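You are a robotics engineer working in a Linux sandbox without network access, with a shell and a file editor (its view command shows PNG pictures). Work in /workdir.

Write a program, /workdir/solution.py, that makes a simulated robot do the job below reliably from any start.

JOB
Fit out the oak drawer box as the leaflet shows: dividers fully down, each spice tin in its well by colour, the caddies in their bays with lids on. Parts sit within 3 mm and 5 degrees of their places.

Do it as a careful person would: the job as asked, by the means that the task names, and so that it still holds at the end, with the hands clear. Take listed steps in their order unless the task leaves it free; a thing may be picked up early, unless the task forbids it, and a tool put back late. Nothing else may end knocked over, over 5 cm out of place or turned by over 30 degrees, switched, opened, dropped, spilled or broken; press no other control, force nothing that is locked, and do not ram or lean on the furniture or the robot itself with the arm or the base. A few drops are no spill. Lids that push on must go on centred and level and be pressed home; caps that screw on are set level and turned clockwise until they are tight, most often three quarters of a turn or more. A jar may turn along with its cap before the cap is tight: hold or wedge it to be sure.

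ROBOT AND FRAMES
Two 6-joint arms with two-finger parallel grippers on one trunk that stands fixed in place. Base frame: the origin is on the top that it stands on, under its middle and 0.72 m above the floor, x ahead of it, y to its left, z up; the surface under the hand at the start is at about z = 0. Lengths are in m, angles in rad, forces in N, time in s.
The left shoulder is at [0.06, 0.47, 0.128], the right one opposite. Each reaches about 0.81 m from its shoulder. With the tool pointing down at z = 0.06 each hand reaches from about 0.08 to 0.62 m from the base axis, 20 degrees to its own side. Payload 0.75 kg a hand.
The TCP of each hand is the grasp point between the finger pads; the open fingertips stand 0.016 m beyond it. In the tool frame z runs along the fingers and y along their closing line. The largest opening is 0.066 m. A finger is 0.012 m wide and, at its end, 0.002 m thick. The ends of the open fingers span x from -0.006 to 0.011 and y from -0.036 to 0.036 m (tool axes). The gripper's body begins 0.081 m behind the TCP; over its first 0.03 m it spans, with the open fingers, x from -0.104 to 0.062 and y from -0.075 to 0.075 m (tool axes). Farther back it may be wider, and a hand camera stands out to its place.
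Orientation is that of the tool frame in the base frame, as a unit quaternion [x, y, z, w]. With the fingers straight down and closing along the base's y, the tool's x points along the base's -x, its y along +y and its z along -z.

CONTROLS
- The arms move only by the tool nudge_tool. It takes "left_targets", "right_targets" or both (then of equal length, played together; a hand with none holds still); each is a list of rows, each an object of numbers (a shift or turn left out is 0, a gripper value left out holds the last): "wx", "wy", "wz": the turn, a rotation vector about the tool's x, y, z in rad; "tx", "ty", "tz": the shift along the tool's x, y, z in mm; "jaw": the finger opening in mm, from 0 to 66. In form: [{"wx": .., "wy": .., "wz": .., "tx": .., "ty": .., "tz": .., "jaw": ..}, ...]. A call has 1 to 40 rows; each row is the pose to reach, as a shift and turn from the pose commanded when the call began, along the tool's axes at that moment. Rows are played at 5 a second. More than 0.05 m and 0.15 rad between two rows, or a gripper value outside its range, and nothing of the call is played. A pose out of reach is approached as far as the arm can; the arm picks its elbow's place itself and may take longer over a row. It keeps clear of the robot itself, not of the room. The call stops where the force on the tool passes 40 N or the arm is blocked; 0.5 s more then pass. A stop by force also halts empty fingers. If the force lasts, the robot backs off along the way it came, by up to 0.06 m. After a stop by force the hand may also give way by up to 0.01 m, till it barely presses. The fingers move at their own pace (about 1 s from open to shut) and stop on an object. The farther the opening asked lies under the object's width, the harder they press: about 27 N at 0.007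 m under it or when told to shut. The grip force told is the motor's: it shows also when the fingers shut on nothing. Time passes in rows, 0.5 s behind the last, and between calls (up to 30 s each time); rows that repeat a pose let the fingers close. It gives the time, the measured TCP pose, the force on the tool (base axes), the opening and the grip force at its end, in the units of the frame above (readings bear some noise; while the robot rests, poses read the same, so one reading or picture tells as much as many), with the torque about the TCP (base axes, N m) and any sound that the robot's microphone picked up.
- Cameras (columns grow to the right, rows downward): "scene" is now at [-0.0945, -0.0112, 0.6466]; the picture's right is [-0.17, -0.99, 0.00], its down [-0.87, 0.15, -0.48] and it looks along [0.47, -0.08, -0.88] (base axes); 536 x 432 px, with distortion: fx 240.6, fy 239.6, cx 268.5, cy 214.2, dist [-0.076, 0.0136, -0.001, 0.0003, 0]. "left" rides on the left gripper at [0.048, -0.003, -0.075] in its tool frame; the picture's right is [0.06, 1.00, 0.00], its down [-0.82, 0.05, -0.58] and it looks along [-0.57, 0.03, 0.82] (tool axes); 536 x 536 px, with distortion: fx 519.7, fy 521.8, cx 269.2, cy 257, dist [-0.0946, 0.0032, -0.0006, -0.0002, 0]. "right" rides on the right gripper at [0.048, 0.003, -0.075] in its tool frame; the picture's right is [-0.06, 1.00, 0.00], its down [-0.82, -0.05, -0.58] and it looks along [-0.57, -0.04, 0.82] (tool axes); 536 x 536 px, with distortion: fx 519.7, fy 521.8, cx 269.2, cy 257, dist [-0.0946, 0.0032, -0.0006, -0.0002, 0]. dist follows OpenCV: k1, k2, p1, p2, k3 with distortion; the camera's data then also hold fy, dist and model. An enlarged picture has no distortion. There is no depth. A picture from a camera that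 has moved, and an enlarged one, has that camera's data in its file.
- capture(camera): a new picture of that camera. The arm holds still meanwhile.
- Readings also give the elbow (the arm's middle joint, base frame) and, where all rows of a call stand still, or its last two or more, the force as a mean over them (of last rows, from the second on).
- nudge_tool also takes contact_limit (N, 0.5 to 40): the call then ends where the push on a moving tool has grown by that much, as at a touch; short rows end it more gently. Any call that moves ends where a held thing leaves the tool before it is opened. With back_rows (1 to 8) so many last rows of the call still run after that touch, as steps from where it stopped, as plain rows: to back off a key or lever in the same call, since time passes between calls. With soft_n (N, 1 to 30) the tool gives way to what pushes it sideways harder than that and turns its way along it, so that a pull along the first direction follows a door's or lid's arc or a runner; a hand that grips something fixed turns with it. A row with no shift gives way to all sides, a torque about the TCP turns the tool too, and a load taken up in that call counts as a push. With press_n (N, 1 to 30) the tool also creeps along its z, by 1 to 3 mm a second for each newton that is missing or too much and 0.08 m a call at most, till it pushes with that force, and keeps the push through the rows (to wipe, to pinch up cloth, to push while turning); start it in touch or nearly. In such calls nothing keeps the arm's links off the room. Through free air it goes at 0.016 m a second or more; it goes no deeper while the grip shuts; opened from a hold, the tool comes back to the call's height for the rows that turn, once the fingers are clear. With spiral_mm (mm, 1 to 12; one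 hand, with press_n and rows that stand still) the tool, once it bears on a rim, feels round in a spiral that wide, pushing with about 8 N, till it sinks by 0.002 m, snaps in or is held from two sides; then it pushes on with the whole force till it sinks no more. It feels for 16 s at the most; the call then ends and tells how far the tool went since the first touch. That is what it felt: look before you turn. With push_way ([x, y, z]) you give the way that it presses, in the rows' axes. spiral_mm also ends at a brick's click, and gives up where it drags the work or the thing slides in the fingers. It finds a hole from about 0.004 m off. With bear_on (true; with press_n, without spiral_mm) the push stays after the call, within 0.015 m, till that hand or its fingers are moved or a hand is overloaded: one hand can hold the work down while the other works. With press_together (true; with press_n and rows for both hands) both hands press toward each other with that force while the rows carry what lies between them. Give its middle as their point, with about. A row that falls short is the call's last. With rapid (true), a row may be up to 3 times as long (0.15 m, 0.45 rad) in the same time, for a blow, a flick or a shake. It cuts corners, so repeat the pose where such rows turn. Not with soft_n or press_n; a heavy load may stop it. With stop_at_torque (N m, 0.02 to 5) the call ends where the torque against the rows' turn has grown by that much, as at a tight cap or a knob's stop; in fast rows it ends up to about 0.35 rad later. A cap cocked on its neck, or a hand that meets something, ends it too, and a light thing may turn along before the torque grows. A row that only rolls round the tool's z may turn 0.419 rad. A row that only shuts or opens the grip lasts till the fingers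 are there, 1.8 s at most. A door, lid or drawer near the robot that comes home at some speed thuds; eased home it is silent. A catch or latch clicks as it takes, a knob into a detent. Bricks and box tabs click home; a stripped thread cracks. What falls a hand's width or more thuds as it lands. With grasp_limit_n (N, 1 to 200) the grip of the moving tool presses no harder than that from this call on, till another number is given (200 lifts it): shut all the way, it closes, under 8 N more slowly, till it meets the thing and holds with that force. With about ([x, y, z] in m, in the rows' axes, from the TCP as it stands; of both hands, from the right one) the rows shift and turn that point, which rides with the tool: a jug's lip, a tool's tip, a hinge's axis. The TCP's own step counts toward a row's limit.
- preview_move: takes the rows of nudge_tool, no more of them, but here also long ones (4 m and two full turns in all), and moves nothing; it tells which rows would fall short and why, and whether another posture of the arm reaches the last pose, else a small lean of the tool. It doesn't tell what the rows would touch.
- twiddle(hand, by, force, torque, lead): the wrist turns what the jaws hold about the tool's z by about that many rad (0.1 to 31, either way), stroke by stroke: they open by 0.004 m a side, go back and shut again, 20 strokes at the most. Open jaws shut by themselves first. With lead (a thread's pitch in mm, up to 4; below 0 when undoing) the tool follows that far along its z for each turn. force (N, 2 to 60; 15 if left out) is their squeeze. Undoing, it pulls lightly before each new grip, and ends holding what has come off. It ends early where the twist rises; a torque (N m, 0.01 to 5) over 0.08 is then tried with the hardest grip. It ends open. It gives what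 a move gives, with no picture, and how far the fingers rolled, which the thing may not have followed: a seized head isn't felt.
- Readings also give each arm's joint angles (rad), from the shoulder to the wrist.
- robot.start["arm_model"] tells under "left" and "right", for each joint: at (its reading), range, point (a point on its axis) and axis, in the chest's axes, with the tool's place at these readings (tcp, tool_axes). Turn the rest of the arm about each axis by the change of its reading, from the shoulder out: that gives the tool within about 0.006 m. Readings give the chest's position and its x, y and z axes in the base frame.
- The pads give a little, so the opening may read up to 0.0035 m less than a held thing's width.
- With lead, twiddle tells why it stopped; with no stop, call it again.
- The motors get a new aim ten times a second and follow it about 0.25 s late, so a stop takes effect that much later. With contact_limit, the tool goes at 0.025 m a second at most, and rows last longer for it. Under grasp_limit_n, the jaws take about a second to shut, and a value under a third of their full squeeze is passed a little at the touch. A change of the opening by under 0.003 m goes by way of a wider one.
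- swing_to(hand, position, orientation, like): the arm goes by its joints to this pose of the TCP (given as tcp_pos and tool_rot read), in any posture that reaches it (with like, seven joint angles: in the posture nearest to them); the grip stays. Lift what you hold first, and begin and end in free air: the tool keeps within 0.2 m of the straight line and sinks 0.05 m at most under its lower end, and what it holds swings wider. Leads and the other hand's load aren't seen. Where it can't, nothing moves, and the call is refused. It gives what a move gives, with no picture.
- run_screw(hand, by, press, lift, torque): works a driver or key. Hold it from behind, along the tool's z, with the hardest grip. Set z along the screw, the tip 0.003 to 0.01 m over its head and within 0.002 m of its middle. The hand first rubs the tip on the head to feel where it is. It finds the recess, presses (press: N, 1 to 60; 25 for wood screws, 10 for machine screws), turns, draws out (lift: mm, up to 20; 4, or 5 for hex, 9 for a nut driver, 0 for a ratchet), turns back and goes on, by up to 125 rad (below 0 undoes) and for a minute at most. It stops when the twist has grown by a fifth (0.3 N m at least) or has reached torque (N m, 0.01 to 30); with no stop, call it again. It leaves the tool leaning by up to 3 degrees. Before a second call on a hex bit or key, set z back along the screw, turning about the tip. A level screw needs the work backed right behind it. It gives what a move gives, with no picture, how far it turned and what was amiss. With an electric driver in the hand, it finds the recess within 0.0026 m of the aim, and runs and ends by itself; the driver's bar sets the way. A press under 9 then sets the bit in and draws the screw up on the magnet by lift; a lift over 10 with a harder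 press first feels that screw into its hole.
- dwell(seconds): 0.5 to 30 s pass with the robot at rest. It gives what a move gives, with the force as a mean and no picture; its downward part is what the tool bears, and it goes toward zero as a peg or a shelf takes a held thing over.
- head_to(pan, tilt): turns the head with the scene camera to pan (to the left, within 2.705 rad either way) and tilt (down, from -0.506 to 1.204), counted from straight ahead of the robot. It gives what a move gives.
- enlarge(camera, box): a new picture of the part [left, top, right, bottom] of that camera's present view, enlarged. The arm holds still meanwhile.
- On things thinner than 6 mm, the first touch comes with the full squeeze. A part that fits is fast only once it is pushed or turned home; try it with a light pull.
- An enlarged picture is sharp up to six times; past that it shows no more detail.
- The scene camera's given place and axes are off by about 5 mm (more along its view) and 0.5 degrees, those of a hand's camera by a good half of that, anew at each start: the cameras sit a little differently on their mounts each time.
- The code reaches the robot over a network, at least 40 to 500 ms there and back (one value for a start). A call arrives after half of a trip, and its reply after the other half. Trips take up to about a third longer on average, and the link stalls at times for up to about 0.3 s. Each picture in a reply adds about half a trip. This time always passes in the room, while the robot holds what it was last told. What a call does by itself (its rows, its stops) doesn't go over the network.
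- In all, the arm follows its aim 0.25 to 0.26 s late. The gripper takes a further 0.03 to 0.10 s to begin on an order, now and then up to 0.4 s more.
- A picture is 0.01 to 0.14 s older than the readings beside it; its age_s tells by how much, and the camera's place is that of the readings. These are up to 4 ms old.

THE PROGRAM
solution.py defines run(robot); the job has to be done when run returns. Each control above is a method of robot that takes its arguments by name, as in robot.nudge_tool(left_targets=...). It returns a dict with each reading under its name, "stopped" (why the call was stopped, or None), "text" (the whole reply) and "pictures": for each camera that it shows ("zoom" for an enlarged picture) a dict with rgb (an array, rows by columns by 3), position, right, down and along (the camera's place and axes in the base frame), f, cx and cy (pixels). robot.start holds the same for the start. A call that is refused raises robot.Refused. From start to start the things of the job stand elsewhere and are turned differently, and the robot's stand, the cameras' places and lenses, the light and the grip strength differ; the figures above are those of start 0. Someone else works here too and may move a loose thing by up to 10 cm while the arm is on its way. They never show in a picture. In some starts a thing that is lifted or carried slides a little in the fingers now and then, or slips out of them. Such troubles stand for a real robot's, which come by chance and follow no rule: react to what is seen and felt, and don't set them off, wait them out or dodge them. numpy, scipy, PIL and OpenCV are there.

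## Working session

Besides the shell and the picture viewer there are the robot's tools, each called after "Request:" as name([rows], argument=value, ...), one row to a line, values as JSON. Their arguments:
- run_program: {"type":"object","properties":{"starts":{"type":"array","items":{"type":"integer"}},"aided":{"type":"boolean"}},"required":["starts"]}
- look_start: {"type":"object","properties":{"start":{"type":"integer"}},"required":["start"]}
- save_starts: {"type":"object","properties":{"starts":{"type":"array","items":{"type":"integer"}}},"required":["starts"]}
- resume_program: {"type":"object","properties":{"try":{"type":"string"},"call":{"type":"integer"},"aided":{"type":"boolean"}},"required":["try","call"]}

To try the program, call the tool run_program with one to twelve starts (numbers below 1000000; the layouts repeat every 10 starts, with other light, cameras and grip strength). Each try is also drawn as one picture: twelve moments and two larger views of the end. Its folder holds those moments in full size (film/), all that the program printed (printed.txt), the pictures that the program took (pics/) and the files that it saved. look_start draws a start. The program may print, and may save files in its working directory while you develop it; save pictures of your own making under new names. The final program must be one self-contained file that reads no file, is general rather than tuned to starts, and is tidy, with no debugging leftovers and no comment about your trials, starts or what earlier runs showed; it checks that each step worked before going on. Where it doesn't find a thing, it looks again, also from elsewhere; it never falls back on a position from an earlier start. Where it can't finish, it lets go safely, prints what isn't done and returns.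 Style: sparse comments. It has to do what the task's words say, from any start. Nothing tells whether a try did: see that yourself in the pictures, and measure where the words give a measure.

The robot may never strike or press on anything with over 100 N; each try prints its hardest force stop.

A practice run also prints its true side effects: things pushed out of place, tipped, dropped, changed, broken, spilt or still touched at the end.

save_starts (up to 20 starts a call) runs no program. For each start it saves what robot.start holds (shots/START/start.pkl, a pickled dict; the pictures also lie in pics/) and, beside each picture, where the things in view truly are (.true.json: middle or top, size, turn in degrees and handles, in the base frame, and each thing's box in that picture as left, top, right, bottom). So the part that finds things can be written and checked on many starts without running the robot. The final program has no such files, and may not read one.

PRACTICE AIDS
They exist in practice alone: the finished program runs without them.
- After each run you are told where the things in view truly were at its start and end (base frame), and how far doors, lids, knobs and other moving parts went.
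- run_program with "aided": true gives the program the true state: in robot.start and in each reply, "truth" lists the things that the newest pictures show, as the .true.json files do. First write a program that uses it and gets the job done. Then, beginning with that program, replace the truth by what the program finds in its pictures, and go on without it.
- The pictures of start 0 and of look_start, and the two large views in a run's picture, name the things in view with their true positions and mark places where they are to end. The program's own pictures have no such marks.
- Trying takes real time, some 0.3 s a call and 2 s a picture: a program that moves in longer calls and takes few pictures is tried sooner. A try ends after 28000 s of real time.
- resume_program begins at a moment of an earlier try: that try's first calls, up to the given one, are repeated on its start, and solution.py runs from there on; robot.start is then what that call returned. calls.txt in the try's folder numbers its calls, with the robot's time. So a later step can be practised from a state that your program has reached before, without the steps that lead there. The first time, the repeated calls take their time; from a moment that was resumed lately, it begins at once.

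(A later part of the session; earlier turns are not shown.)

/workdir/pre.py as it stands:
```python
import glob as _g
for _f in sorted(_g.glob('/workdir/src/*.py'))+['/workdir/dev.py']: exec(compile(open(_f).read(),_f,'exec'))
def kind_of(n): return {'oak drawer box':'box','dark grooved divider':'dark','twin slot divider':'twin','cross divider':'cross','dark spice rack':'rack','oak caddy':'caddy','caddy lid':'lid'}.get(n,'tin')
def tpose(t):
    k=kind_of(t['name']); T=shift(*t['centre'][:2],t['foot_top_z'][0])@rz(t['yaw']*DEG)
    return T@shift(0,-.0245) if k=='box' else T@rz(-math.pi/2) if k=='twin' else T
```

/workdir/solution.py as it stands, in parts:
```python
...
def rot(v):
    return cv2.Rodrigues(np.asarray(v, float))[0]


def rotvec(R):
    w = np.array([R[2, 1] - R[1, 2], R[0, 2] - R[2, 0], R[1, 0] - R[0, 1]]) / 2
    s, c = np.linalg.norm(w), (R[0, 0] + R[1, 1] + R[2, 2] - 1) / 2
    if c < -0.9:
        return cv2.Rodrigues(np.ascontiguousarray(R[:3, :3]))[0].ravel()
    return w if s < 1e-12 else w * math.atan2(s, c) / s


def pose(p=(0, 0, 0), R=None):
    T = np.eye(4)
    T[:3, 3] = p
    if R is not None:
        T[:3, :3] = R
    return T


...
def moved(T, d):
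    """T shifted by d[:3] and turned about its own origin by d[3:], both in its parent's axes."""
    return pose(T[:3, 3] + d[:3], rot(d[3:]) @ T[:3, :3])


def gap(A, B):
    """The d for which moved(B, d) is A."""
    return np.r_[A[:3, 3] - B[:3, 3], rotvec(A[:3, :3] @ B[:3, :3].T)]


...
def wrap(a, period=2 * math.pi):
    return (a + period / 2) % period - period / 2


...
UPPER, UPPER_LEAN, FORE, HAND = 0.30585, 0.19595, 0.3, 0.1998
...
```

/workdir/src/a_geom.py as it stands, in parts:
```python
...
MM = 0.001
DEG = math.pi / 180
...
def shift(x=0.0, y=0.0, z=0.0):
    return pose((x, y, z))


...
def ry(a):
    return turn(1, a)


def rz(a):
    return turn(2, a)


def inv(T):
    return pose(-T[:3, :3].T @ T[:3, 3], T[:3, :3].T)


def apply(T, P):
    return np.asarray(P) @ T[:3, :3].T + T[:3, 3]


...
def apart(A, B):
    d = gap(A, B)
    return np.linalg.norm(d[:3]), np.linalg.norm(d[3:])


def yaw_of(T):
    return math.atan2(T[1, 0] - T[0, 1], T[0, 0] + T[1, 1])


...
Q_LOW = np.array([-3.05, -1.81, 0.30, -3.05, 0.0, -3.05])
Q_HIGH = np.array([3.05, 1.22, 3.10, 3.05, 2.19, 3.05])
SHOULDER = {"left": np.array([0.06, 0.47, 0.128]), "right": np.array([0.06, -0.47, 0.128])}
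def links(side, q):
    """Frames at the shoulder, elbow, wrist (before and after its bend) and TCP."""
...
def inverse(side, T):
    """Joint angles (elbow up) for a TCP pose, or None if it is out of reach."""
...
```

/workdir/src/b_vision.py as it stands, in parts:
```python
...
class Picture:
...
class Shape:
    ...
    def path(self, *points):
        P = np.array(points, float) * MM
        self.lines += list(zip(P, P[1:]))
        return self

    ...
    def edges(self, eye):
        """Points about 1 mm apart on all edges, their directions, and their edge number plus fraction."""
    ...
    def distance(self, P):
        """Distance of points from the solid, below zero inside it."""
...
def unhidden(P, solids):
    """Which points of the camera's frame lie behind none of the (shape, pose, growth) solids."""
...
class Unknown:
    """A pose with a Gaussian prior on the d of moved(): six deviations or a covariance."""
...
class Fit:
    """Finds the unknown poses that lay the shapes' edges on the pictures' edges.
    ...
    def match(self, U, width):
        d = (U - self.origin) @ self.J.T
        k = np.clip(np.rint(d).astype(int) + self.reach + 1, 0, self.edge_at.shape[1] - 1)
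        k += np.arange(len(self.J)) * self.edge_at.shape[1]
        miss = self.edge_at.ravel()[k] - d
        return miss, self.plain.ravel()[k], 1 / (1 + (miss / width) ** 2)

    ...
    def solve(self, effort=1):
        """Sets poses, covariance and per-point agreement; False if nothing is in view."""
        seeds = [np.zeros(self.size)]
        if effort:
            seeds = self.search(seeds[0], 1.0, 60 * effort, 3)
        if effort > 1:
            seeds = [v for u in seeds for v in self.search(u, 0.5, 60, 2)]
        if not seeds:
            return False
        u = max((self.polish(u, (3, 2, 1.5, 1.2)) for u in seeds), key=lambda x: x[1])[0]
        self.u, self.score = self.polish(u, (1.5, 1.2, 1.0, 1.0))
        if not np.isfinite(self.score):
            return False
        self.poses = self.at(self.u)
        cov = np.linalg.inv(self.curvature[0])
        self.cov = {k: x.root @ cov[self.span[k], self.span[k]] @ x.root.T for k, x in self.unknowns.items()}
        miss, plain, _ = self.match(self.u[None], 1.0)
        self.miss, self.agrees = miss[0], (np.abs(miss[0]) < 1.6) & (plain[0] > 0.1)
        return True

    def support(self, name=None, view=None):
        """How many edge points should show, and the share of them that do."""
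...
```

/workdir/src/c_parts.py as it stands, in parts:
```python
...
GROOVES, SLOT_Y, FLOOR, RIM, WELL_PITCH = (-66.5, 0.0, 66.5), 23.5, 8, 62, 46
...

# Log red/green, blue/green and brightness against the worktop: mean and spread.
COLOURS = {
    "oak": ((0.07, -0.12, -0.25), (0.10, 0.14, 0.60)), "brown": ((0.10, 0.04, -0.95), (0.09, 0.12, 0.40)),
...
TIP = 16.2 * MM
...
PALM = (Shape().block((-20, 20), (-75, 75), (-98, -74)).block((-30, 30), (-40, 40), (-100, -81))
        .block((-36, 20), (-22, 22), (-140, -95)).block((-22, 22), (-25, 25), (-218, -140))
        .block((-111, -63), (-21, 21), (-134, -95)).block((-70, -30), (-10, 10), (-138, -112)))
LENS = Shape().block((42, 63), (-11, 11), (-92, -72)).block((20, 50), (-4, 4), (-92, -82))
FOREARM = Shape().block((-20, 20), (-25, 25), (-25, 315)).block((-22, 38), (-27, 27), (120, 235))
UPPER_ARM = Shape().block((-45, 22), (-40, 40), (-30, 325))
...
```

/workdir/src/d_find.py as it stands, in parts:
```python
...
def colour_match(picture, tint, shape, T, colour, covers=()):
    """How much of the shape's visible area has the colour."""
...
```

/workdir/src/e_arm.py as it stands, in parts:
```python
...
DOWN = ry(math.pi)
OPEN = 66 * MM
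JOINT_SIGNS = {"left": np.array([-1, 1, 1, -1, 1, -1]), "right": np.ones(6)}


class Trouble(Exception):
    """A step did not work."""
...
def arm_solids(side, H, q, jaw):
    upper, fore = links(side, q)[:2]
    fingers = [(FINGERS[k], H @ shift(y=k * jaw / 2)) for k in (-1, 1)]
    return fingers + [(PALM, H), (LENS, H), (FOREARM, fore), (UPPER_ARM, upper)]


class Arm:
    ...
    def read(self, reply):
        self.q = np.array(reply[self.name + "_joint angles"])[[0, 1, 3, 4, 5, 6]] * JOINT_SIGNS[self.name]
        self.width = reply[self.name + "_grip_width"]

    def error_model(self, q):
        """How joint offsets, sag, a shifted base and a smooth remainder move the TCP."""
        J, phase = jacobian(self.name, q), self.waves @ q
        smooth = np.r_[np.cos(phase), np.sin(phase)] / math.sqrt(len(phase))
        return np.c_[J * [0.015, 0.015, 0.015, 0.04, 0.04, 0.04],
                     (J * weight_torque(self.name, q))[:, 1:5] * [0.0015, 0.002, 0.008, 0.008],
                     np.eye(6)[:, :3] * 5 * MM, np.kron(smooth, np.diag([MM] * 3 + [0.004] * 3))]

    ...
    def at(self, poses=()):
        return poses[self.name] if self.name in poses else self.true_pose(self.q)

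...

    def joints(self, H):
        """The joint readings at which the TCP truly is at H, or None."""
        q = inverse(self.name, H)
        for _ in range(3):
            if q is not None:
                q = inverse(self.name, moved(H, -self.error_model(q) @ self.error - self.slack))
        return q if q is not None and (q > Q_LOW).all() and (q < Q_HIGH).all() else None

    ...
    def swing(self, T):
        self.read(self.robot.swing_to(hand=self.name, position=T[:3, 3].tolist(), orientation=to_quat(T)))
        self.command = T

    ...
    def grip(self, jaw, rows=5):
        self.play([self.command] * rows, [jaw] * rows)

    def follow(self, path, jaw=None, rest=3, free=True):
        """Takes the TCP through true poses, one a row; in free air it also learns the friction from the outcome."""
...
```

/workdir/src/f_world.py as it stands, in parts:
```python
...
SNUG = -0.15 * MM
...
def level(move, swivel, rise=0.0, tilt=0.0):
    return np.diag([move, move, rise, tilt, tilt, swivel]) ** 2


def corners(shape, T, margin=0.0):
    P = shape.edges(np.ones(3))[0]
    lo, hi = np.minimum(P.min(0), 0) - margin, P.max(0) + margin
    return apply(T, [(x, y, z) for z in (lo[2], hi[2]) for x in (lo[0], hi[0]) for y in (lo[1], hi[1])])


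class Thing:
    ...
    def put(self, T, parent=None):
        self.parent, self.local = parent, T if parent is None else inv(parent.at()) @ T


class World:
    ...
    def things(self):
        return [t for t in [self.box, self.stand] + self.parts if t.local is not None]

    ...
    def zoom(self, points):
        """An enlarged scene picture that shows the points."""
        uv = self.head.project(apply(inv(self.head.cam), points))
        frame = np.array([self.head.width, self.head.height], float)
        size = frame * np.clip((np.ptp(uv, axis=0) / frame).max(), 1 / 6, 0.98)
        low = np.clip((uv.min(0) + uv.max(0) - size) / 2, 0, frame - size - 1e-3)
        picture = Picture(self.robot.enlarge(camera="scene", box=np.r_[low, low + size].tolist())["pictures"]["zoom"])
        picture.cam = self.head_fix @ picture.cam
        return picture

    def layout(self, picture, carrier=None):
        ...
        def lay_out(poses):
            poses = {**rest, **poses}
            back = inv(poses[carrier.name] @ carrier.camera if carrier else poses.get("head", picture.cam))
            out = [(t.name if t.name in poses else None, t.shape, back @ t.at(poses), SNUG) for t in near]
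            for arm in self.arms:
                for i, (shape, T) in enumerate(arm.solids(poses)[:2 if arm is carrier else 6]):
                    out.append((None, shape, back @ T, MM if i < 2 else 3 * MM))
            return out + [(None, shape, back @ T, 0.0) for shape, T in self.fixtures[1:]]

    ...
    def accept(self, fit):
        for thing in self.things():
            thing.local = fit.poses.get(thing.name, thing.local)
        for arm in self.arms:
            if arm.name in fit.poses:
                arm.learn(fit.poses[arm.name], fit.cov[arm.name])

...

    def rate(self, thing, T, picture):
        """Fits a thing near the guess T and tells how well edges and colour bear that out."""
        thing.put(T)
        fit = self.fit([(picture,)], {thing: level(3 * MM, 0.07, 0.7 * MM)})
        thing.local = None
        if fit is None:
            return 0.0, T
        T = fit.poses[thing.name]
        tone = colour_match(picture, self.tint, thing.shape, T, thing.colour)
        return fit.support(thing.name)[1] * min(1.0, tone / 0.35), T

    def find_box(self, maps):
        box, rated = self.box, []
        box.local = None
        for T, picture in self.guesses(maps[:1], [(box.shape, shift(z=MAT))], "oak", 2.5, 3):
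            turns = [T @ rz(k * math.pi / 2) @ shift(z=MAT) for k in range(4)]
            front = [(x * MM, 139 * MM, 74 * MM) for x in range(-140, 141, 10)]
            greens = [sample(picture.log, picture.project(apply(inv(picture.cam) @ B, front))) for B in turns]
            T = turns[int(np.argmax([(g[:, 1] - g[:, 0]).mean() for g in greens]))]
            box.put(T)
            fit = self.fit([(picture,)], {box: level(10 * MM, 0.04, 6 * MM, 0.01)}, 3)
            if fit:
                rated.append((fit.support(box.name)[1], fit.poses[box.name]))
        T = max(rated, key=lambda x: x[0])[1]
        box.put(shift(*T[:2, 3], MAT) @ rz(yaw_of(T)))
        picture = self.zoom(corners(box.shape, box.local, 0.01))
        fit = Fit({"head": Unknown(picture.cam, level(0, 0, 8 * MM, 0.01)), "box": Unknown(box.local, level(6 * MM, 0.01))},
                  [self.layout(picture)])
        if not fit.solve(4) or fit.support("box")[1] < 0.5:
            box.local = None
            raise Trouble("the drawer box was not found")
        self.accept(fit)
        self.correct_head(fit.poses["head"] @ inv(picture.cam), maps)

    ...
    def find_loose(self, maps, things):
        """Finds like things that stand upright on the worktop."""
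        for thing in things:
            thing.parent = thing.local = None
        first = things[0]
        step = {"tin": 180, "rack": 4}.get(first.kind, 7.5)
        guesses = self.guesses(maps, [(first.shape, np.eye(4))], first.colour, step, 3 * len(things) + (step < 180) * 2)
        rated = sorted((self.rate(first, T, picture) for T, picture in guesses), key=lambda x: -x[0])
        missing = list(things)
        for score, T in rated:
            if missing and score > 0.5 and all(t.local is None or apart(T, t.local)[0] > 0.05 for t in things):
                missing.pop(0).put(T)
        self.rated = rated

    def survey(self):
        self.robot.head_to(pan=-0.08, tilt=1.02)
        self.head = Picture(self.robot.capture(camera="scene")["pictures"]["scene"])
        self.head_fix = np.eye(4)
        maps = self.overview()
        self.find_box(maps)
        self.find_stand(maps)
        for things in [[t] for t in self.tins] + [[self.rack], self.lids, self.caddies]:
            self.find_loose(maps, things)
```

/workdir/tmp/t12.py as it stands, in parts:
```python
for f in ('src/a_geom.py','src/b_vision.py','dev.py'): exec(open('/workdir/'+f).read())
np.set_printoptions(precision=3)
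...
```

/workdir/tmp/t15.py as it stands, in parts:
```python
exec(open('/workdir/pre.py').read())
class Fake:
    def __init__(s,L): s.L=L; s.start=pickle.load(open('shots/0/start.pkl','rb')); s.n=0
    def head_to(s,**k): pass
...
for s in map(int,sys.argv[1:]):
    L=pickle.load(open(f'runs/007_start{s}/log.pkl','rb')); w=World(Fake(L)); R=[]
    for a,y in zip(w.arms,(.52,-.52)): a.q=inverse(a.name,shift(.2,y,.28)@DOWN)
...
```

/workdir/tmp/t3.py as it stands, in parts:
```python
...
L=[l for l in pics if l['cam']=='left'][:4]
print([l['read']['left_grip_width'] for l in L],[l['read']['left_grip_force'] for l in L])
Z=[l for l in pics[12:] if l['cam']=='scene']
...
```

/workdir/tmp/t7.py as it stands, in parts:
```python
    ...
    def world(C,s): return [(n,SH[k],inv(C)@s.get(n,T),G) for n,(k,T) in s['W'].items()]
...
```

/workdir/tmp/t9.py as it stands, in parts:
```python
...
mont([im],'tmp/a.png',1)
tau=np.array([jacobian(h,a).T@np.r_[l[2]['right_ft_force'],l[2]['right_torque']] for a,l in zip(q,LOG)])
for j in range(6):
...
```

```bash
cd /workdir && cat > src/g_plan.py <<'E'


# ---------------------------------------------------------------- choosing grips

CRUISE = 0.105
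PAD_X = 2.5 * MM


def block_points(shape, step=14 * MM):
    out = []
    for lo, hi in shape.blocks:
        axes = [np.linspace(a, b, 1 + math.ceil((b - a) / step)) for a, b in zip(lo, hi)]
        P = np.stack(np.meshgrid(*axes), -1).reshape(-1, 3)
        out.append(P[((P == lo) | (P == hi)).any(1)])
    return np.concatenate(out)


def finger_points():
    """Rim of the finger on the +y side, with its pad, from the tip to the root."""
    profile = np.array([(0, -3, 9, 0, 2), (14, -7, 11.5, 0, 8), (51, -20, 18.3, 5, 25.3), (63, -24, 31, 6, 27),
                        (90, -18, 18, 7, 27)])
    out = []
    for h in (0, 3, 6, 9, 12, 16, 20, 25, 31, 37, 44, 51, 63, 76, 90):
        x0, x1, y0, y1 = [np.interp(h, profile[:, 0], column) for column in profile.T[1:]]
        out += [(x, y, TIP / MM - h) for x in np.linspace(x0, x1, 3 + (h > 18) * 2) for y in (y0, y1)]
    return np.array(out) * MM


FINGER_POINTS = finger_points()
BODY_POINTS = np.r_[block_points(PALM), block_points(LENS)]
FOREARM_POINTS = block_points(FOREARM, 30 * MM)


def hand_points(jaw):
    one = FINGER_POINTS + (0, jaw / 2, 0)
    return np.r_[one, one * (1, -1, 1), BODY_POINTS]


def clearance(points, H, solids):
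    """Room between points of the hand and the solids, less an allowance that grows away from the fingertips."""
    P = apply(H, points)
    room = P[:, 2]
    for shape, T in solids:
        room = np.minimum(room, shape.distance(apply(inv(T), P)))
    return float((room - 0.05 * (TIP - points[:, 2])).min())


class Grasp:
    """The fingertips lie at `tip` (mm, part's frame); at yaw 0 they close along the part's y."""

    def __init__(self, tip, yaw, pitch, width, cost):
        self.T = shift(*np.array(tip) * MM) @ rz(yaw * DEG) @ DOWN @ ry(pitch * DEG) @ shift(-PAD_X, 0, -TIP)
        self.width, self.cost = width * MM, cost + (pitch / 35) ** 2
        self.wide, self.loose = min(OPEN, self.width + 22 * MM), self.width + 5 * MM


def grasps(kind):
    across, leans = (90, -90), (0, -10, 10, -20, 20, -30, 30)
    if kind in ("dark", "twin", "cross"):
        places = {"twin": (0, -12, 12, -56, 56, -75, 75)}.get(kind, (0, -12, -28, -46, 46, -64, 64, -82, 82))
        return [Grasp((0, y, 15), a, p, 8, (y / 60) ** 2) for y in places for a in across for p in leans]
    if kind == "rack":
        return [Grasp((0, 0, 6), a, p, 52, 0) for a in (0, 180) for p in leans[:5]]
    if kind == "tin":
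        return [Grasp((0, 0, z), a, p, 40, (z - 38) / 10)
                for z in (38, 42, 46) for a in range(0, 360, 15) for p in leans[:5]]
    if kind == "lid":
        return [Grasp(np.r_[6 * math.sin(p * DEG) * rz(a * DEG)[:2, 0], 13.5 + abs(p) / 12], a, p, 14, 0)
                for a in range(0, 360, 15) for p in leans]
    leans += (-40, 40)
    return ([Grasp((0, y, 43), a, p, 56, abs(y) / 60) for y in (0, -20, 20) for a in across for p in leans]
            + [Grasp((x, y, 43), a, p, 5, 0.3 + abs(y) / 40)
               for x in (-25.5, 25.5) for y in (0, -15, 15) for a in across for p in leans]
            + [Grasp((x, y, 43), a, p, 5, 0.6 + abs(x) / 40)
               for x in (0, -8, 8) for y in (-41.5, 41.5) for a in (0, 180) for p in leans])


def alike(kind):
    """The turns that leave a part looking the same."""
    step = {"tin": 15, "rack": 180, "caddy": 180, "lid": 180}.get(kind, 360)
    return [rz(a * DEG) for a in range(0, 360, step)]


def raised(T, height):
    return shift(z=height) @ T


def strain(arm, H):
    """How awkward a pose is for the arm; infinite where it is not safely within reach."""
    q = arm.rough_joints(H)
    if q is None or (q < Q_LOW + (0.1, 0.1, 0.2, 0.3, 0.4, 0.15)).any() or (q > Q_HIGH - (0.1, 0.1, 0.2, 0.3, 0.06, 0.15)).any():
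        return math.inf
    return 2 * max(0.0, 1.0 - q[2]) ** 2 + 0.02 * q[5] ** 2 + 2 * max(0.0, 0.8 - q[4]) ** 2


def crowding(room, wanted):
    return math.inf if room < 0.3 * MM else 2 * max(0.0, 1 - room / wanted) ** 2


class Planner:
    """Picks the hand, the grip and, where one hand cannot do it all, the hand-over for one part."""

    def __init__(self, world, thing, goals):
        self.world, self.thing = world, thing
        self.goals = [goal @ S for goal in goals for S in alike(thing.kind)]
        self.grasps = [g for g in grasps(thing.kind)
                       if clearance(BODY_POINTS, raised(g.T, 1), [(thing.shape, shift(z=1))]) > 2 * MM]
        self.solids = [(t.shape, t.at()) for t in world.things() if t is not thing] + world.fixtures
        self.side_limit = max(0.7, max(abs(t.at()[1, 3]) for t in world.things()) + 0.08)
        self.known = {}

    def room(self, H, jaw):
        key = (H.round(4) + 0.0).tobytes(), jaw
        if key not in self.known:
            near = [(s, T) for s, T in self.solids if s.distance(apply(inv(T), H[None, :3, 3]))[0] < 0.17]
            points = hand_points(jaw)
            self.known[key] = min(clearance(points, H, near), self.side_limit - np.abs(apply(H, points)[:, 1]).max())
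        return self.known[key]

    def hidden(self, T, holds):
        """The share of the part's outline that the hands hide from the scene camera."""
        shape, back = self.thing.shape, inv(self.world.head.cam)
        P = apply(back @ T, shape.edges(inv(back @ T)[:3, 3])[0][::9])
        P = P[unhidden(P, [(shape, back @ T, SNUG)])]
        solids = [(s, back @ S, 2 * MM) for arm, g in holds
                  for s, S in arm_solids(arm.name, T @ g.T, arm.rough_joints(T @ g.T), g.width)]
        return 1 - unhidden(P, solids).mean()

    @staticmethod
    def reach(arm, T, g):
        return max(strain(arm, T @ g.T), strain(arm, raised(T @ g.T, CRUISE - T[2, 3])))

    def picking(self, arm, g):
        T = self.thing.at()
        cost = self.reach(arm, T, g)
        if cost < math.inf:
            upper = links(arm.name, arm.rough_joints(T @ g.T))[0]
            own = clearance(BODY_POINTS, T @ g.T, [(UPPER_ARM, upper)] + self.world.fixtures) - 8 * MM
            cost += crowding(self.room(T @ g.T, g.wide), 8 * MM) + crowding(own, 25 * MM)
        return cost

    def placing(self, arm, g):
        best = math.inf, None
        for goal in self.goals:
            T = self.world.box.at() @ goal
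            cost = 2 * self.reach(arm, T, g)
            if cost < best[0]:
                cost += crowding(self.room(T @ g.T, g.loose), 4 * MM)
            if cost < best[0]:
                cost += 3 * self.hidden(raised(T, 0.04), [(arm, g)])
            if cost < best[0]:
                best = cost, goal
        return best

    def meeting(self, giver, g, taker, h):
        """The part's pose for passing it from one hand to the other, with its cost."""
        def hand(T, grasp):
            return arm_solids("left", T @ grasp.T, np.zeros(6), grasp.wide)[:4]

        high = shift(z=1)
        for a, b in ((g, h), (h, g)):
            if any(clearance(hand_points(a.wide), high @ a.T @ shift(z=-d), hand(high, b)) < 18 * MM for d in (0, 0.05)):
                return math.inf, None
        spots = [shift(x, y, CRUISE) @ rz(a * DEG) for x in (0.24, 0.3, 0.36) for y in (-0.05, 0, 0.05)
                 for a in range(0, 360, 20)]
        best = math.inf, None
        for cost, T in sorted(((sum(strain(arm, T @ grasp.T @ shift(z=-0.05)) + strain(arm, T @ grasp.T)
                                    for arm, grasp in ((giver, g), (taker, h))) / 2, T) for T in spots), key=lambda x: x[0]):
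            if cost >= best[0]:
                break
            for (arm, a), (second, b) in (((giver, g), (taker, h)), ((taker, h), (giver, g))):
                solids = arm_solids(second.name, T @ b.T, second.rough_joints(T @ b.T), b.wide) + self.world.fixtures
                H = T @ a.T @ shift(z=-0.05)
                fore = links(arm.name, arm.rough_joints(T @ a.T))[1]
                room = min([clearance(BODY_POINTS, homeward(arm, H, d), solids) for d in (0.03, 0.07, 0.12)]
                           + [s.distance(apply(inv(S) @ fore, FOREARM_POINTS)).min() for s, S in solids])
                cost += crowding(room - 15 * MM, 20 * MM) + 0.1 * strain(arm, homeward(arm, H, 0.12))
            cost += self.hidden(T, [(giver, g), (taker, h)])
            if cost < best[0]:
                best = cost, T
        return best

    def plan(self):
        """(arm, grasp) to pick with, the hand-over pose or None, (arm, grasp) to place with, and the goal."""
        holds = [(arm, g) for arm in self.world.arms for g in self.grasps]
        picks = {hold: self.picking(*hold) for hold in holds}
        places = {hold: self.placing(*hold) for hold in holds if picks[hold] < math.inf}
        best, plan = math.inf, None
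        for hold, (cost, goal) in places.items():
            cost += picks[hold] + hold[1].cost
            if cost < best:
                best, plan = cost, (hold, None, hold, goal)
        if best > 4.5:
            places.update({hold: self.placing(*hold) for hold in holds if hold not in places})
            firsts = [(picks[a] + 0.5 * a[1].cost, a) for a in holds if picks[a] < math.inf]
            seconds = [(places[b][0] + b[1].cost, b) for b in holds if places[b][0] < math.inf]
            pairs = sorted(((2 + c + d, a, b) for c, a in firsts for d, b in seconds if a[0] is not b[0]
                            and apart(a[1].T, b[1].T)[0] > 0.045), key=lambda x: x[0])
            tried = 0
            for cost, a, b in pairs[:1500]:
                if cost >= best or tried == 4:
                    break
                extra, T = self.meeting(*a, *b)
                tried += T is not None
                if cost + extra < best:
                    best, plan = cost + extra, (a, T, b, places[b][1])
        if plan is None:
            raise Trouble("no way to grip it")
        self.cost = best
        return plan


def homeward(arm, H, distance):
    way = (SHOULDER[arm.name] - H[:3, 3])[:2]
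    return shift(*way / np.linalg.norm(way) * distance) @ H
E
python - <<'E'
s=open('/workdir/src/e_arm.py').read()
s=s.replace("np.c_[J * [0.015, 0.015, 0.015, 0.04, 0.04, 0.04],\n","np.c_[J * JOINT_ERROR, np.eye(6)[:, :3] * BASE_ERROR,\n").replace("np.eye(6)[:, :3] * 5 * MM, np.kron","np.kron")
s=s.replace('''np.ones(6)}
''','''np.ones(6)}
JOINT_ERROR = np.array([0.015, 0.015, 0.015, 0.04, 0.04, 0.04])
BASE_ERROR = np.array([6, 5, 2]) * MM
''')
s=s.replace('''    def joints(self, H):''','''    def rough_joints(self, H):
        q = inverse(self.name, shift(*-self.error[6:9] * BASE_ERROR) @ H)
        return None if q is None else q - self.error[:6] * JOINT_ERROR

    def joints(self, H):''').replace('''        q = inverse(self.name, H)
        for _ in range(3):''','''        q = self.rough_joints(H)
        for _ in range(3):''')
open('/workdir/src/e_arm.py','w').write(s)
s=open('/workdir/src/c_parts.py').read()
s=s.replace('''
# Log red/green''','''
# Places in the box's frame, as the leaflet shows them.
BAYS = [shift(x * MM, 72.75 * MM, FLOOR * MM) for x in (-99.75, -33.25, 33.25)]
PLACES = {
    "dark": [shift(GROOVES[2] * MM, 0, FLOOR * MM)],
    "twin": [shift(-33.25 * MM, SLOT_Y * MM, FLOOR * MM) @ rz(-math.pi / 2)],
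    "cross": [shift(x * MM, 0, FLOOR * MM) for x in GROOVES[:2]],
    "rack": [shift(99.75 * MM, 0, FLOOR * MM)],
    "tin": [shift(99.75 * MM, k * WELL_PITCH * MM, FLOOR * MM) for k in (2, 1, 0, -1, -2)],
    "caddy": BAYS,
    "lid": [bay @ shift(z=48 * MM) for bay in BAYS],
}

# Log red/green''')
open('/workdir/src/c_parts.py','w').write(s)
E
cat > tmp/t16.py <<'E'
exec(open('/workdir/pre.py').read())
class Fake: start=pickle.load(open('shots/0/start.pkl','rb'))
def gs(hold):
    a,g=hold; tip=apply(g.T,[PAD_X,0,TIP])*1e3; return f"{a.name[0].upper()}({tip[0]:.0f},{tip[1]:.0f},{tip[2]:.0f}|{math.degrees(math.asin(g.T[2,0])):.0f})"
for s in map(int,sys.argv[1:]):
    L=pickle.load(open(f'runs/007_start{s}/log.pkl','rb')); w=World(Fake()); w.head=Picture(L['scene'])
    for t in L['truth']:
        k=kind_of(t['name']); c=[x for x in [w.box]+w.parts if x.local is None and x.kind==k and (k!='tin' or x.colour in t['name'])]
        if c: c[0].put(tpose(t))
    w.stand.put(w.dividers[0].at()@shift(-.06,0,-.006)); o=[]; t0=time.time()
    used={}
    for t in w.parts:
        if t.local is None: continue
        i=used[t.kind]=used.get(t.kind,-1)+1
        goals=[PLACES['tin'][i]] if t.kind=='tin' else [g for g in PLACES[t.kind] if not any(x.done and apart(x.local,g)[0]<.002 for x in w.parts)]
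        p=Planner(w,t,goals); t1=time.time()
        try:
            a,T,b,goal=p.plan(); o.append(f"{t.name[:3]}:{gs(a)}"+('' if T is None else f">{gs(b)}@{yaw_of(T)/DEG:.0f}")+f"{p.cost:.1f}"+(f"[{time.time()-t1:.0f}s]" if time.time()-t1>3 else ''))
        except Trouble: o.append(t.name[:3]+':NONE'); goal=goals[0]
        t.parent=w.box; t.local=goal; t.done=True
    print(s,round(time.time()-t0),' '.join(o).replace('-0,','0,').replace('-0)','0)').replace('(0,0,','('))
E
export OMP_NUM_THREADS=1 OPENBLAS_NUM_THREADS=1; python tmp/t16.py 20 22 24 > tmp/o1 2>&1 & python tmp/t16.py 25 26 29 >tmp/o2 2>&1; wait; cat tmp/o1 tmp/o2
```

```text
20 35 dar:L(0,-64,15|0)>R(0,64,15|10)@-1605.2[4s] twi:L(0,-56,15|-10)2.2 cro:L(0,-12,15|-20)3.9 cro:L(0,-28,15|30)>R(0,46,15|10)@1604.7[4s] rac:R(6|0)1.4 bla:R(46|10)2.1 whi:R(42|-10)1.8 gre:R(46|10)2.2[3s] yel:R(46|10)2.2 red:R(46|10)2.2[3s] cad:L(-8,-42,43|-10)3.3 cad:NONE cad:NONE lid:R(1,1,14|10)0.7 lid:R(-1,-1,14|10)0.8
22 28 dar:L(0,-46,15|30)5.2[3s] twi:L(15|0)0.9 cro:L(0,46,15|0)1.8 cro:L(15|0)1.8 rac:R(6|0)1.6 bla:R(46|10)2.1[3s] whi:R(42|10)1.8[3s] gre:R(42|10)1.8[3s] yel:R(46|10)2.1 red:R(46|10)2.2 cad:L(43|0)1.1 cad:L(0,42,43|-10)2.5 cad:L(-8,-42,43|10)3.7 lid:R(1,1,14|10)0.8 lid:R(-2,0,15|-20)1.4
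24 32 dar:L(0,-64,15|0)>R(0,64,15|10)@-1605.0 twi:L(0,-56,15|0)>R(0,56,15|20)@1804.9[3s] cro:L(0,46,15|-20)2.5 cro:L(0,46,15|30)2.6 rac:R(6|0)0.7 bla:R(46|-10)2.4 whi:R(46|0)1.8 gre:R(46|0)1.7[3s] yel:R(46|10)2.3 red:R(46|10)2.2[3s] cad:L(-26,0,43|-10)2.2 cad:L(-26,-15,43|20)2.9 cad:NONE lid:R(1,1,14|10)0.6 lid:R(-1,0,14|10)0.7
25 37 dar:L(0,-64,15|-10)2.3 twi:L(0,56,15|10)>R(0,-56,15|10)@-205.1 cro:L(0,-28,15|-10)1.4 cro:L(0,-12,15|-20)1.1 rac:R(6|10)1.0 bla:R(38|20)2.2 whi:R(38|20)1.4 gre:R(38|20)1.3 yel:R(38|20)1.2[3s] red:R(46|-20)2.3 cad:NONE cad:NONE cad:NONE lid:R(1,0,14|10)0.6 lid:R(-1,-1,14|10)0.6
26 31 dar:R(0,-12,15|-30)4.4 twi:L(0,-12,15|-10)1.8 cro:L(0,-28,15|-10)3.1 cro:L(0,-28,15|10)>R(0,46,15|30)@-1604.8[4s] rac:R(6|0)1.5 bla:R(46|10)2.2[3s] whi:R(46|10)2.2[3s] gre:R(46|10)2.2[3s] yel:R(46|10)2.3 red:R(46|10)2.4[3s] cad:L(-8,-42,43|-10)3.0 cad:L(-8,-42,43|-20)4.2 cad:NONE lid:R(0,1,14|10)0.7 lid:R(1,0,14|-10)0.9
29 30 dar:L(0,-64,15|0)>R(0,64,15|10)@-1605.2[3s] twi:L(0,-12,15|0)1.0 cro:L(0,46,15|0)1.8 cro:L(15|0)1.7 rac:R(6|0)1.5 bla:R(46|10)2.3 whi:R(46|10)2.2 gre:R(46|10)2.2[3s] yel:R(46|10)2.2[3s] red:R(46|10)2.4 cad:L(43|0)1.2 cad:L(-8,42,43|-40)>R(8,-42,43|20)@-407.1[4s] cad:L(-26,0,43|0)2.5 lid:R(13|0)0.8 lid:R(-2,-1,15|20)1.1
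```

```bash
cd /workdir && python - <<'E'
s=open('src/f_world.py').read()
a=s.index('    def rate(self'); b=s.index('    def find_box')
s=s[:a]+'''    def rate(self, thing, T, picture):
        """Fits a thing near the guess T and tells how well edges and colour bear that out."""
        thing.put(T)
        fit = self.fit([(picture,)], {thing: level(3 * MM, 0.07, 0.5 * MM)})
        thing.local = None
        if fit is None:
            return 0.0, T
        T = fit.poses[thing.name]
        tone = colour_match(picture, self.tint, thing.shape, T, thing.colour)
        return fit.quality(thing.name) * min(1.0, tone / 0.35), T

'''+s[b:]
a=s.index("        for score, T in rated:\n            if missing"); b=s.index('    def survey')
s=s[:a]+'''        for _, T in rated:
            if missing and all(t.local is None or apart(T, t.local)[0] > 0.05 for t in things):
                score, T = self.rate(first, T, self.zoom(corners(first.shape, T, 0.025)))
                if score > 0.3:
                    missing.pop(0).put(T)

'''+s[b:]
open('src/f_world.py','w').write(s)
s=open('src/b_vision.py').read()
s=s.replace('''        miss, plain, _ = self.match(self.u[None], 1.0)
        self.miss, self.agrees = miss[0], (np.abs(miss[0]) < 1.6) & (plain[0] > 0.1)
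        return True
''','''        miss, plain, close = [x[0] for x in self.match(self.u[None], 1.0)]
        self.agrees, self.merit = (np.abs(miss) < 1.6) & (plain > 0.1), plain * close
        return True

    def quality(self, name):
        """Mean plainness and closeness of a shape's edges."""
        return float(self.merit[self.names == name].sum() / max(1, (self.names == name).sum()))
''')
open('src/b_vision.py','w').write(s)
E
cat > src/h_job.py <<'E'


# ---------------------------------------------------------------- paths

def eased(rows):
    s = np.arange(1, rows + 1) / rows
    return 0.5 * s + 0.25 * (1 - np.cos(math.pi * s))


def line(A, B, step=0.02):
    d = gap(B, A)
    rows = math.ceil(max(np.linalg.norm(d[:3]) / step, np.linalg.norm(d[3:]) / 0.07, 1e-6))
    return [moved(A, d * s) for s in eased(rows)]


def arc(arm, A, B):
    """A level swing about the shoulder that turns the tool the way its wrist allows."""
    qa, qb = arm.joints(A), arm.joints(B)
    if qa is None or qb is None:
        raise Trouble(f"out of the {arm.name} arm's reach")
    yaw = qb[0] - qa[0] - qb[5] + qa[5]
    yaw += wrap(yaw_of(B @ inv(A)) - yaw)
    tilt = rotvec((rz(-yaw) @ B @ inv(A))[:3, :3])
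    wrists = [T[:3, 3] - HAND * T[:3, 2] - SHOULDER[arm.name] for T in (A, B)]
    a, b = [np.array([math.hypot(w[0], w[1]), math.atan2(w[1], w[0]), T[2, 3]]) for w, T in zip(wrists, (A, B))]

    def at(s):
        r, bearing, z = a + (b - a) * s
        R = rz(yaw * s)[:3, :3] @ rot(tilt * s) @ A[:3, :3]
        p = SHOULDER[arm.name] + (r * math.cos(bearing), r * math.sin(bearing), 0) + HAND * R[:, 2]
        return pose((p[0], p[1], z), R)

    steps = np.array([apart(at(s), at(s + 0.1)) for s in np.arange(10) / 10]).max(0) * 10
    return [at(s) for s in eased(max(1, math.ceil(max(steps / (0.022, 0.085)))))]


def park_pose(arm):
    return shift(0.2, math.copysign(0.52, SHOULDER[arm.name][1]), 0.26) @ DOWN


def hinged(spread, thing):
    """Covariance of a held thing's pose from deviations about the fingertips."""
    x, y, z = thing.local[:3, 3] - (PAD_X, 0, 0.6 * TIP)
    A = np.eye(6)
    A[:3, 3:] = [[0, z, -y], [-z, 0, x], [y, -x, 0]]
    return A @ np.diag(np.square(spread)) @ A.T


# ---------------------------------------------------------------- the job

ENTRY = {"tin": 22 * MM, "lid": 6 * MM}


class Job:
    def __init__(self, robot):
        self.world = World(robot)
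        self.box = self.world.box

    def travel(self, arm, B, jaw=None, rest=2):
        """Up to cruising height, across, and down to B."""
        held = [t for t in self.world.parts if t.parent is arm]
        low = corners(held[0].shape, held[0].local) if held else np.array([[0, 0, TIP]])
        A = arm.at()
        up, over = [raised(T, max(0.0, CRUISE - 0.01 - apply(T, low)[:, 2].min())) for T in (A, B)]
        arm.follow(line(A, up, 0.012) + arc(arm, up, over) + line(over, B, 0.012), jaw, rest)

    def park(self, arm):
        arm.slack = np.zeros(6)
        self.travel(arm, park_pose(arm), rest=0)

    def settle(self, arm, H, points, tolerance):
        for _ in range(4):
            miss = apply(arm.at(), points) - apply(H, points)
            if np.abs(miss * (1, 1, 0.5)).max() < tolerance:
                break
            arm.follow([H])

    def calibrate(self, arm):
        """Finds where the hand camera sits and how the joints are off, from a few views of the box."""
        centre = self.box.at()[:3, 3] + (0, 0, 0.03)
        bearing = math.atan2(*(centre - SHOULDER[arm.name])[1::-1])
        side = math.copysign(1, SHOULDER[arm.name][1])
        shots = []
        for swivel, pitch, jaw in ((-0.6, 0.3, OPEN), (0.0, 0.1, 0.05), (0.6, 0.3, OPEN)):
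            for lean, distance in ((0, 0.3), (0.1, 0.32), (0.2, 0.34), (0.3, 0.4)):
                R = rz(bearing + side * swivel) @ DOWN @ ry(-pitch - lean)
                H = shift(*centre) @ R @ pose(-distance * arm.camera[:3, 2] - arm.camera[:3, 3])
                if strain(arm, H) < 0.3:
                    self.travel(arm, raised(H, max(0.0, 0.13 - H[2, 3])), jaw)
                    shots.append((arm.picture(), arm.q, arm.width))
                    break

        def fingers(width):
            return lambda p: [("finger", FINGERS[k], inv(p["camera"]) @ shift(y=k * width / 2), SNUG) for k in (-1, 1)]

        fit = Fit({"camera": Unknown(arm.camera, [2 * MM] * 3 + [0.004] * 3)}, [(p, fingers(w)) for p, _, w in shots])
        if fit.solve(2):
            arm.camera = fit.poses["camera"]
        good = 0
        for picture, arm.q, arm.width in shots:
            fit = self.world.fit([(picture, arm)], {arm: arm.spread()}, 3 if good else 8)
            if fit and fit.support()[1] > 0.55:
                self.world.accept(fit)
                good += 1
        self.park(arm)
        if good < 2:
            raise Trouble(f"the {arm.name} hand camera did not make out the box")

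    def pick(self, arm, thing, grasp):
        world = self.world
        H = thing.at() @ grasp.T
        view = H @ shift(x=0.025, z=-0.03)
        view = raised(view, max(0.0, 0.1 - view[2, 3]))
        self.travel(arm, view, OPEN)
        fit = world.fit([(arm.picture(), arm)], {arm: arm.spread(), thing: level(0.7 * MM, 0.01)}, 2)
        if not fit or fit.support(thing.name)[1] < 0.45:
            raise Trouble("it is not where it was")
        world.accept(fit)
        H = thing.at() @ grasp.T
        above, near = raised(H, view[2, 3] - H[2, 3]), raised(H, 0.03)
        arm.follow(line(arm.at(), above) + line(above, near), grasp.wide)
        self.settle(arm, near, np.array([[0, 0, TIP]]), 1.5 * MM)
        arm.follow(line(near, H, 0.008))
        self.settle(arm, H, np.array([[0, 0, TIP]]), 1.0 * MM)
        self.close(arm, thing, grasp)

    def close(self, arm, thing, grasp):
        T = thing.at()
        arm.grip(max(0.0, grasp.width - 12 * MM), 4)
        if not -4.2 * MM < arm.width - grasp.width < 5 * MM:
            raise Trouble("the grip missed")
        d = gap(inv(arm.at()) @ T @ grasp.T, np.eye(4)) * (1, 0, 1, 0, 1, 0)
        thing.parent, thing.local = arm, moved(np.eye(4), d) @ inv(grasp.T)

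    def measure(self, arm, thing, fresh):
        world = self.world
        area = np.r_[corners(thing.shape, thing.at(), 0.03), corners(thing.shape, self.box.at() @ thing.goal, 0.03)]
        views = [(arm.picture(), arm), (world.zoom(area),)]
        spread = np.array([1.5 * MM, 0.5 * MM, 1.5 * MM, 0.02, 0.04, 0.02]) * (1 if fresh else 0.5)
        fit = world.fit(views, {arm: arm.spread(), thing: hinged(spread, thing), self.box: level(0.3 * MM, 0.002)}, 3)
        world.accept(fit)

    def offsets(self, thing):
        """Where the corners of the thing's underside are from their places, in the axes of its place."""
        feet = corners(thing.shape, np.eye(4))[:4]
        return apply(inv(self.box.at() @ thing.goal) @ thing.at(), feet) - feet

    def aim(self, thing, height):
        return raised(self.box.at() @ thing.goal, height) @ inv(thing.local)

    def lower_in(self, arm, thing):
        entry = ENTRY.get(thing.kind, (RIM - FLOOR) * MM)
        hover = max(entry, 0.06 * (thing.kind == "tin")) + 12 * MM
        self.travel(arm, self.aim(thing, hover))
        self.measure(arm, thing, True)
        for attempt in range(3):
            feet = corners(thing.shape, thing.local)[:4]
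            H = self.aim(thing, entry + 4 * MM)
            arm.follow(line(arm.at(), H, 0.008))
            self.settle(arm, H, feet, 0.6 * MM)
            self.measure(arm, thing, False)
            H = self.aim(thing, entry + 4 * MM)
            self.settle(arm, H, feet, 0.6 * MM)
            arm.follow(line(H, self.aim(thing, entry - 8 * MM), 0.002), free=False)
            self.measure(arm, thing, False)
            if self.offsets(thing)[:, 2].max() < entry - 3 * MM:
                break
        else:
            raise Trouble("it did not go in")
        arm.follow(line(arm.at(), self.aim(thing, -3 * MM), 0.005), free=False)
        self.measure(arm, thing, False)

    def let_go(self, arm, thing, grasp):
        thing.put(thing.at(), self.box)
        arm.grip(grasp.loose, 3)
        self.park(arm)

    def check(self, thing):
        world = self.world
        picture = world.zoom(corners(thing.shape, thing.at(), 0.04))
        fit = world.fit([(picture,)], {thing: level(0.7 * MM, 0.01, 3 * MM, 0.02), self.box: level(MM, 0.005)}, 2)
        world.accept(fit)
        thing.done = np.abs(self.offsets(thing)).max() < 2.5 * MM

    def fit_part(self, thing):
        world = self.world
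        goals = PLACES[thing.kind]
        if thing.kind == "tin":
            goals = [goals[world.tins.index(thing)]]
        goals = [g for g in goals if not any(t.parent is self.box and t.kind == thing.kind and apart(t.goal, g)[0] < 0.01
                                             for t in world.parts)]
        (arm, grasp), meeting, second, thing.goal = Planner(world, thing, goals).plan()
        self.pick(arm, thing, grasp)
        if meeting is not None:
            self.hand_over(thing, arm, grasp, meeting, *second)
            arm, grasp = second
        self.lower_in(arm, thing)
        self.let_go(arm, thing, grasp)
        self.check(thing)

    def hand_over(self, thing, giver, hold, meeting, taker, grasp):
        world = self.world
        self.travel(giver, meeting @ inv(thing.local))
        view = meeting @ grasp.T @ shift(z=-0.05)
        wait = homeward(taker, view, 0.12)
        self.travel(taker, wait, OPEN, 0)
        taker.follow(line(wait, view))
        views = [(taker.picture(), taker), (giver.picture(), giver), (world.zoom(corners(thing.shape, thing.at(), 0.03)),)]
        spread = [1.5 * MM, 0.5 * MM, 1.5 * MM, 0.02, 0.06, 0.02]
        fit = world.fit(views, {giver: giver.spread(), taker: taker.spread(), thing: hinged(spread, thing)}, 3)
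        world.accept(fit)
        H = thing.at() @ grasp.T
        near = H @ shift(z=-0.035)
        taker.follow(line(taker.at(), near), grasp.wide)
        taker.follow(line(near, H, 0.008))
        self.settle(taker, H, np.array([[0, 0, TIP]]), 0.8 * MM)
        self.close(taker, thing, grasp)
        giver.grip(hold.wide, 4)
        A = giver.at()
        B = A @ shift(z=-0.05)
        giver.follow(line(A, B, 0.012) + line(B, homeward(giver, B, 0.12)), rest=0)
        self.park(giver)

    def begin(self):
        for arm in self.world.arms:
            arm.swing(park_pose(arm))
        self.world.survey()
        for arm in self.world.arms:
            self.calibrate(arm)


def run(robot):
    job = Job(robot)
    job.begin()
    for thing in job.world.parts:
        job.fit_part(thing)
E
python - <<'E'
s=open('/workdir/src/f_world.py').read()
s=s.replace("out = [(t.name if t.name in poses else None, t.shape, back @ t.at(poses), SNUG) for t in near]","out = [(t.name if t.name in poses or t is self.box or t.done else None, t.shape, back @ t.at(poses), SNUG)\n                   for t in near]")
open('/workdir/src/f_world.py','w').write(s)
E
cat > hooks.py <<'E'


# ======================= development hooks
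import time as _t, pickle as _pk, os as _os, traceback as _tb, copy as _cp
np.set_printoptions(precision=1,suppress=True,linewidth=220)
_S=dict(n=0,t0=_t.time(),rt=0,truth={},log=None,world=None,pics=0,calls=0)
def LOG(*a):
    if _S['log'] is None: _S['log']=open('log.txt','w')
    print(f"{_S['calls']:4d}",*a,file=_S['log'],flush=True)
def _f(v,k=1000,p=1): return '('+' '.join(f'{x*k:.{p}f}' for x in np.ravel(v))+')'
def _d(d): return _f(d[:3])+_f(d[3:],1/DEG)
class _Rec:
    def __init__(s,r): s.r=r; s.start=r.start; s.Refused=r.Refused
    def __getattr__(s,n):
        def f(**k):
            r=getattr(s.r,n)(**k); _S['calls']+=1; _S['rt']=r.get('time_s',_S['rt']); _S['pics']+=len(r.get('pictures') or ())
            if 'time_s' in r and 'left_ft_force' in r: _S['last']=r
            if r.get('truth'): _S['truth']=r['truth']
            if r.get('stopped'): LOG('STOPPED',r['text'][:400])
            for key in r:
                if 'sound' in key or 'heard' in key: LOG('SOUND',key,r[key])
            return r
        return f
def _wrap(cls,name,before=None,after=None):
    old=getattr(cls,name)
    def f(self,*a,**k):
        x=before(self,*a,**k) if before else None
        r=old(self,*a,**k)
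        if after: after(self,r,x,*a,**k)
        return r
    setattr(cls,name,f)
def _overlay(f):
    ims=[]
    for v,(pic,_) in enumerate(f.views):
        im=np.zeros((536,536,3),np.uint8); im[:pic.height]=pic.rgb
        uv=f.uv+f.normal*(f.J@(f.u-f.origin))[:,None]
        for p,ok,n in zip(uv[f.view==v],f.agrees[f.view==v],f.names[f.view==v]):
            cv2.circle(im,tuple(np.rint(p).astype(int).tolist()),1,((0,255,0) if n in f.unknowns and n!='box' else (0,200,255)) if ok else (255,0,255),-1)
        ims.append(im)
    im=np.hstack(ims); cv2.putText(im,str(_S['n']),(3,16),0,.6,(255,255,0),2)
    cv2.imwrite(f"f{_S['n']:03d}.jpg",im[...,::-1],[1,88])
def _state(w):
    return dict(things={t.name:(t.parent and t.parent.name,t.local,t.done,t.goal) for t in w.things()},arms={a.name:{k:_cp.deepcopy(getattr(a,k)) for k in('q','width','error','slack','camera')} for a in w.arms},tint=w.tint,head=w.head.cam)
def _pic(p): return dict(png=cv2.imencode('.jpg',p.rgb,[1,97])[1],cam=p.cam,focal=p.focal,centre=p.centre,dist=p.dist)
def _fit(w,f,t0,views,spreads,effort=1,**k):
    if len(views[0])==1 and views[0][0].focal[0]<620: return
    _S['n']+=1
    _pk.dump((_state(w),[(_pic(v[0]),)+tuple(a.name for a in v[1:]) for v in views],{x.name:s for x,s in spreads.items()},effort,_S['truth']),open(f"f{_S['n']:03d}.pkl",'wb'))
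    if f is None: LOG('   fit',_S['n'],'NONE'); return
    _overlay(f)
    o=[]
    for n,u in f.unknowns.items():
        d=gap(f.poses[n],u.T)
        o.append(n[:5]+(_d(d) if n!='box' else _f(d[:2])+_f(d[5:],1/DEG))+(''if n in('left','right') else '['+' '.join('%d:%.0f'%(f.support(n,v)[0],100*f.support(n,v)[1]) for v in range(len(views)))+' q%.0f]'%(100*f.quality(n))))
    LOG('   fit',_S['n'],' '.join(o),'%.1fs'%(_t.time()-t0))
_wrap(World,'fit',lambda *a,**k:_t.time(),_fit)
def _follow(a,r,x,path,jaw=None,rest=3,free=True,**k):
    if rest and VERBOSE: LOG('   ',a.name[0],'move',len(path),'err',_d(gap(a.at(),path[-1])),'q',_f(a.q-a.joints(path[-1]),p=0),'F',_f(_S['last'][a.name+'_ft_force'],1,0),'w%.1f'%(a.width*1e3))
_wrap(Arm,'follow',None,_follow)
_wrap(Arm,'grip',None,lambda a,r,x,jaw,*k:LOG('   ',a.name[0],'grip %.1f -> %.1f  %.0fN'%(jaw*1e3,a.width*1e3,_S['last'][a.name+'_grip_force'])))
def _gs(hold):
    a,g=hold; tip=apply(g.T,[PAD_X,0,TIP])*1e3; return f"{a.name[0].upper()}({tip[0]:.0f},{tip[1]:.0f},{tip[2]:.0f}|{math.degrees(math.asin(g.T[2,0])):.0f})"
_wrap(Planner,'plan',lambda s:_t.time(),lambda s,r,t0:LOG('PLAN',s.thing.name,_gs(r[0]),'' if r[1] is None else _f(r[1][:3,3],p=0)+'%.0f '%(yaw_of(r[1])/DEG)+_gs(r[2]),'cost %.1f %.1fs'%(s.cost,_t.time()-t0),'real %.0f robot %.0f pics %d'%(_t.time()-_S['t0'],_S['rt'],_S['pics'])))
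def _where(j,thing):
    s='off'+_d(gap(inv(j.box.at()@thing.goal)@thing.at(),np.eye(4)))
    c=corners(thing.shape,thing.at()).mean(0); T=[t for t in _S['truth'] or () if np.linalg.norm(np.array(t['centre'])-c)<.02 and 'box' not in t['name']]; B=[t for t in _S['truth'] or () if 'box' in t['name']]
    if T and B:
        t=min(T,key=lambda t:np.linalg.norm(np.array(t['centre'])-c)); b=B[0]; G=shift(*b['centre'][:2],.002)@rz(b['yaw']*DEG)@shift(0,-.0245)@thing.goal
        s+=' est-true'+_f(apply(inv(j.box.at()@thing.goal),c)-apply(inv(G),t['centre']))
    return s
_wrap(Job,'measure',None,lambda j,r,x,arm,thing,*a,**k:LOG('  MEAS',_where(j,thing)))
_wrap(Job,'check',None,lambda j,r,x,thing,*a,**k:LOG('  CHECK',thing.name,thing.done,_where(j,thing)))
_wrap(World,'survey',None,lambda w,r,x:LOG('SURVEY',' '.join(t.name[:3]+_f(t.at()[:3,3],p=0) for t in w.things()),'fix',_d(gap(w.head_fix,np.eye(4)))))
VERBOSE=True
_run=run
def run(robot):
    try: _run(_Rec(robot))
    except Exception: LOG(_tb.format_exc()); print(_tb.format_exc()[-300:])
    print('real %.0f robot %.0f pics %d calls %d'%(_t.time()-_S['t0'],_S['rt'],_S['pics'],_S['calls']))
E
cat > build.sh <<'E'
#!/bin/sh
cd /workdir; cat src/*.py $@ > solution.py; python -m pyflakes solution.py 2>/dev/null | grep -v "redefinition\|unused" ; python -c "import ast;ast.parse(open('solution.py').read())"; wc -l solution.py
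E
chmod +x build.sh; ./build.sh hooks.py; df -h /workdir | tail -1
```

```text
1600 solution.py
/dev/vda        252G  1.8G   80G   3% /
```

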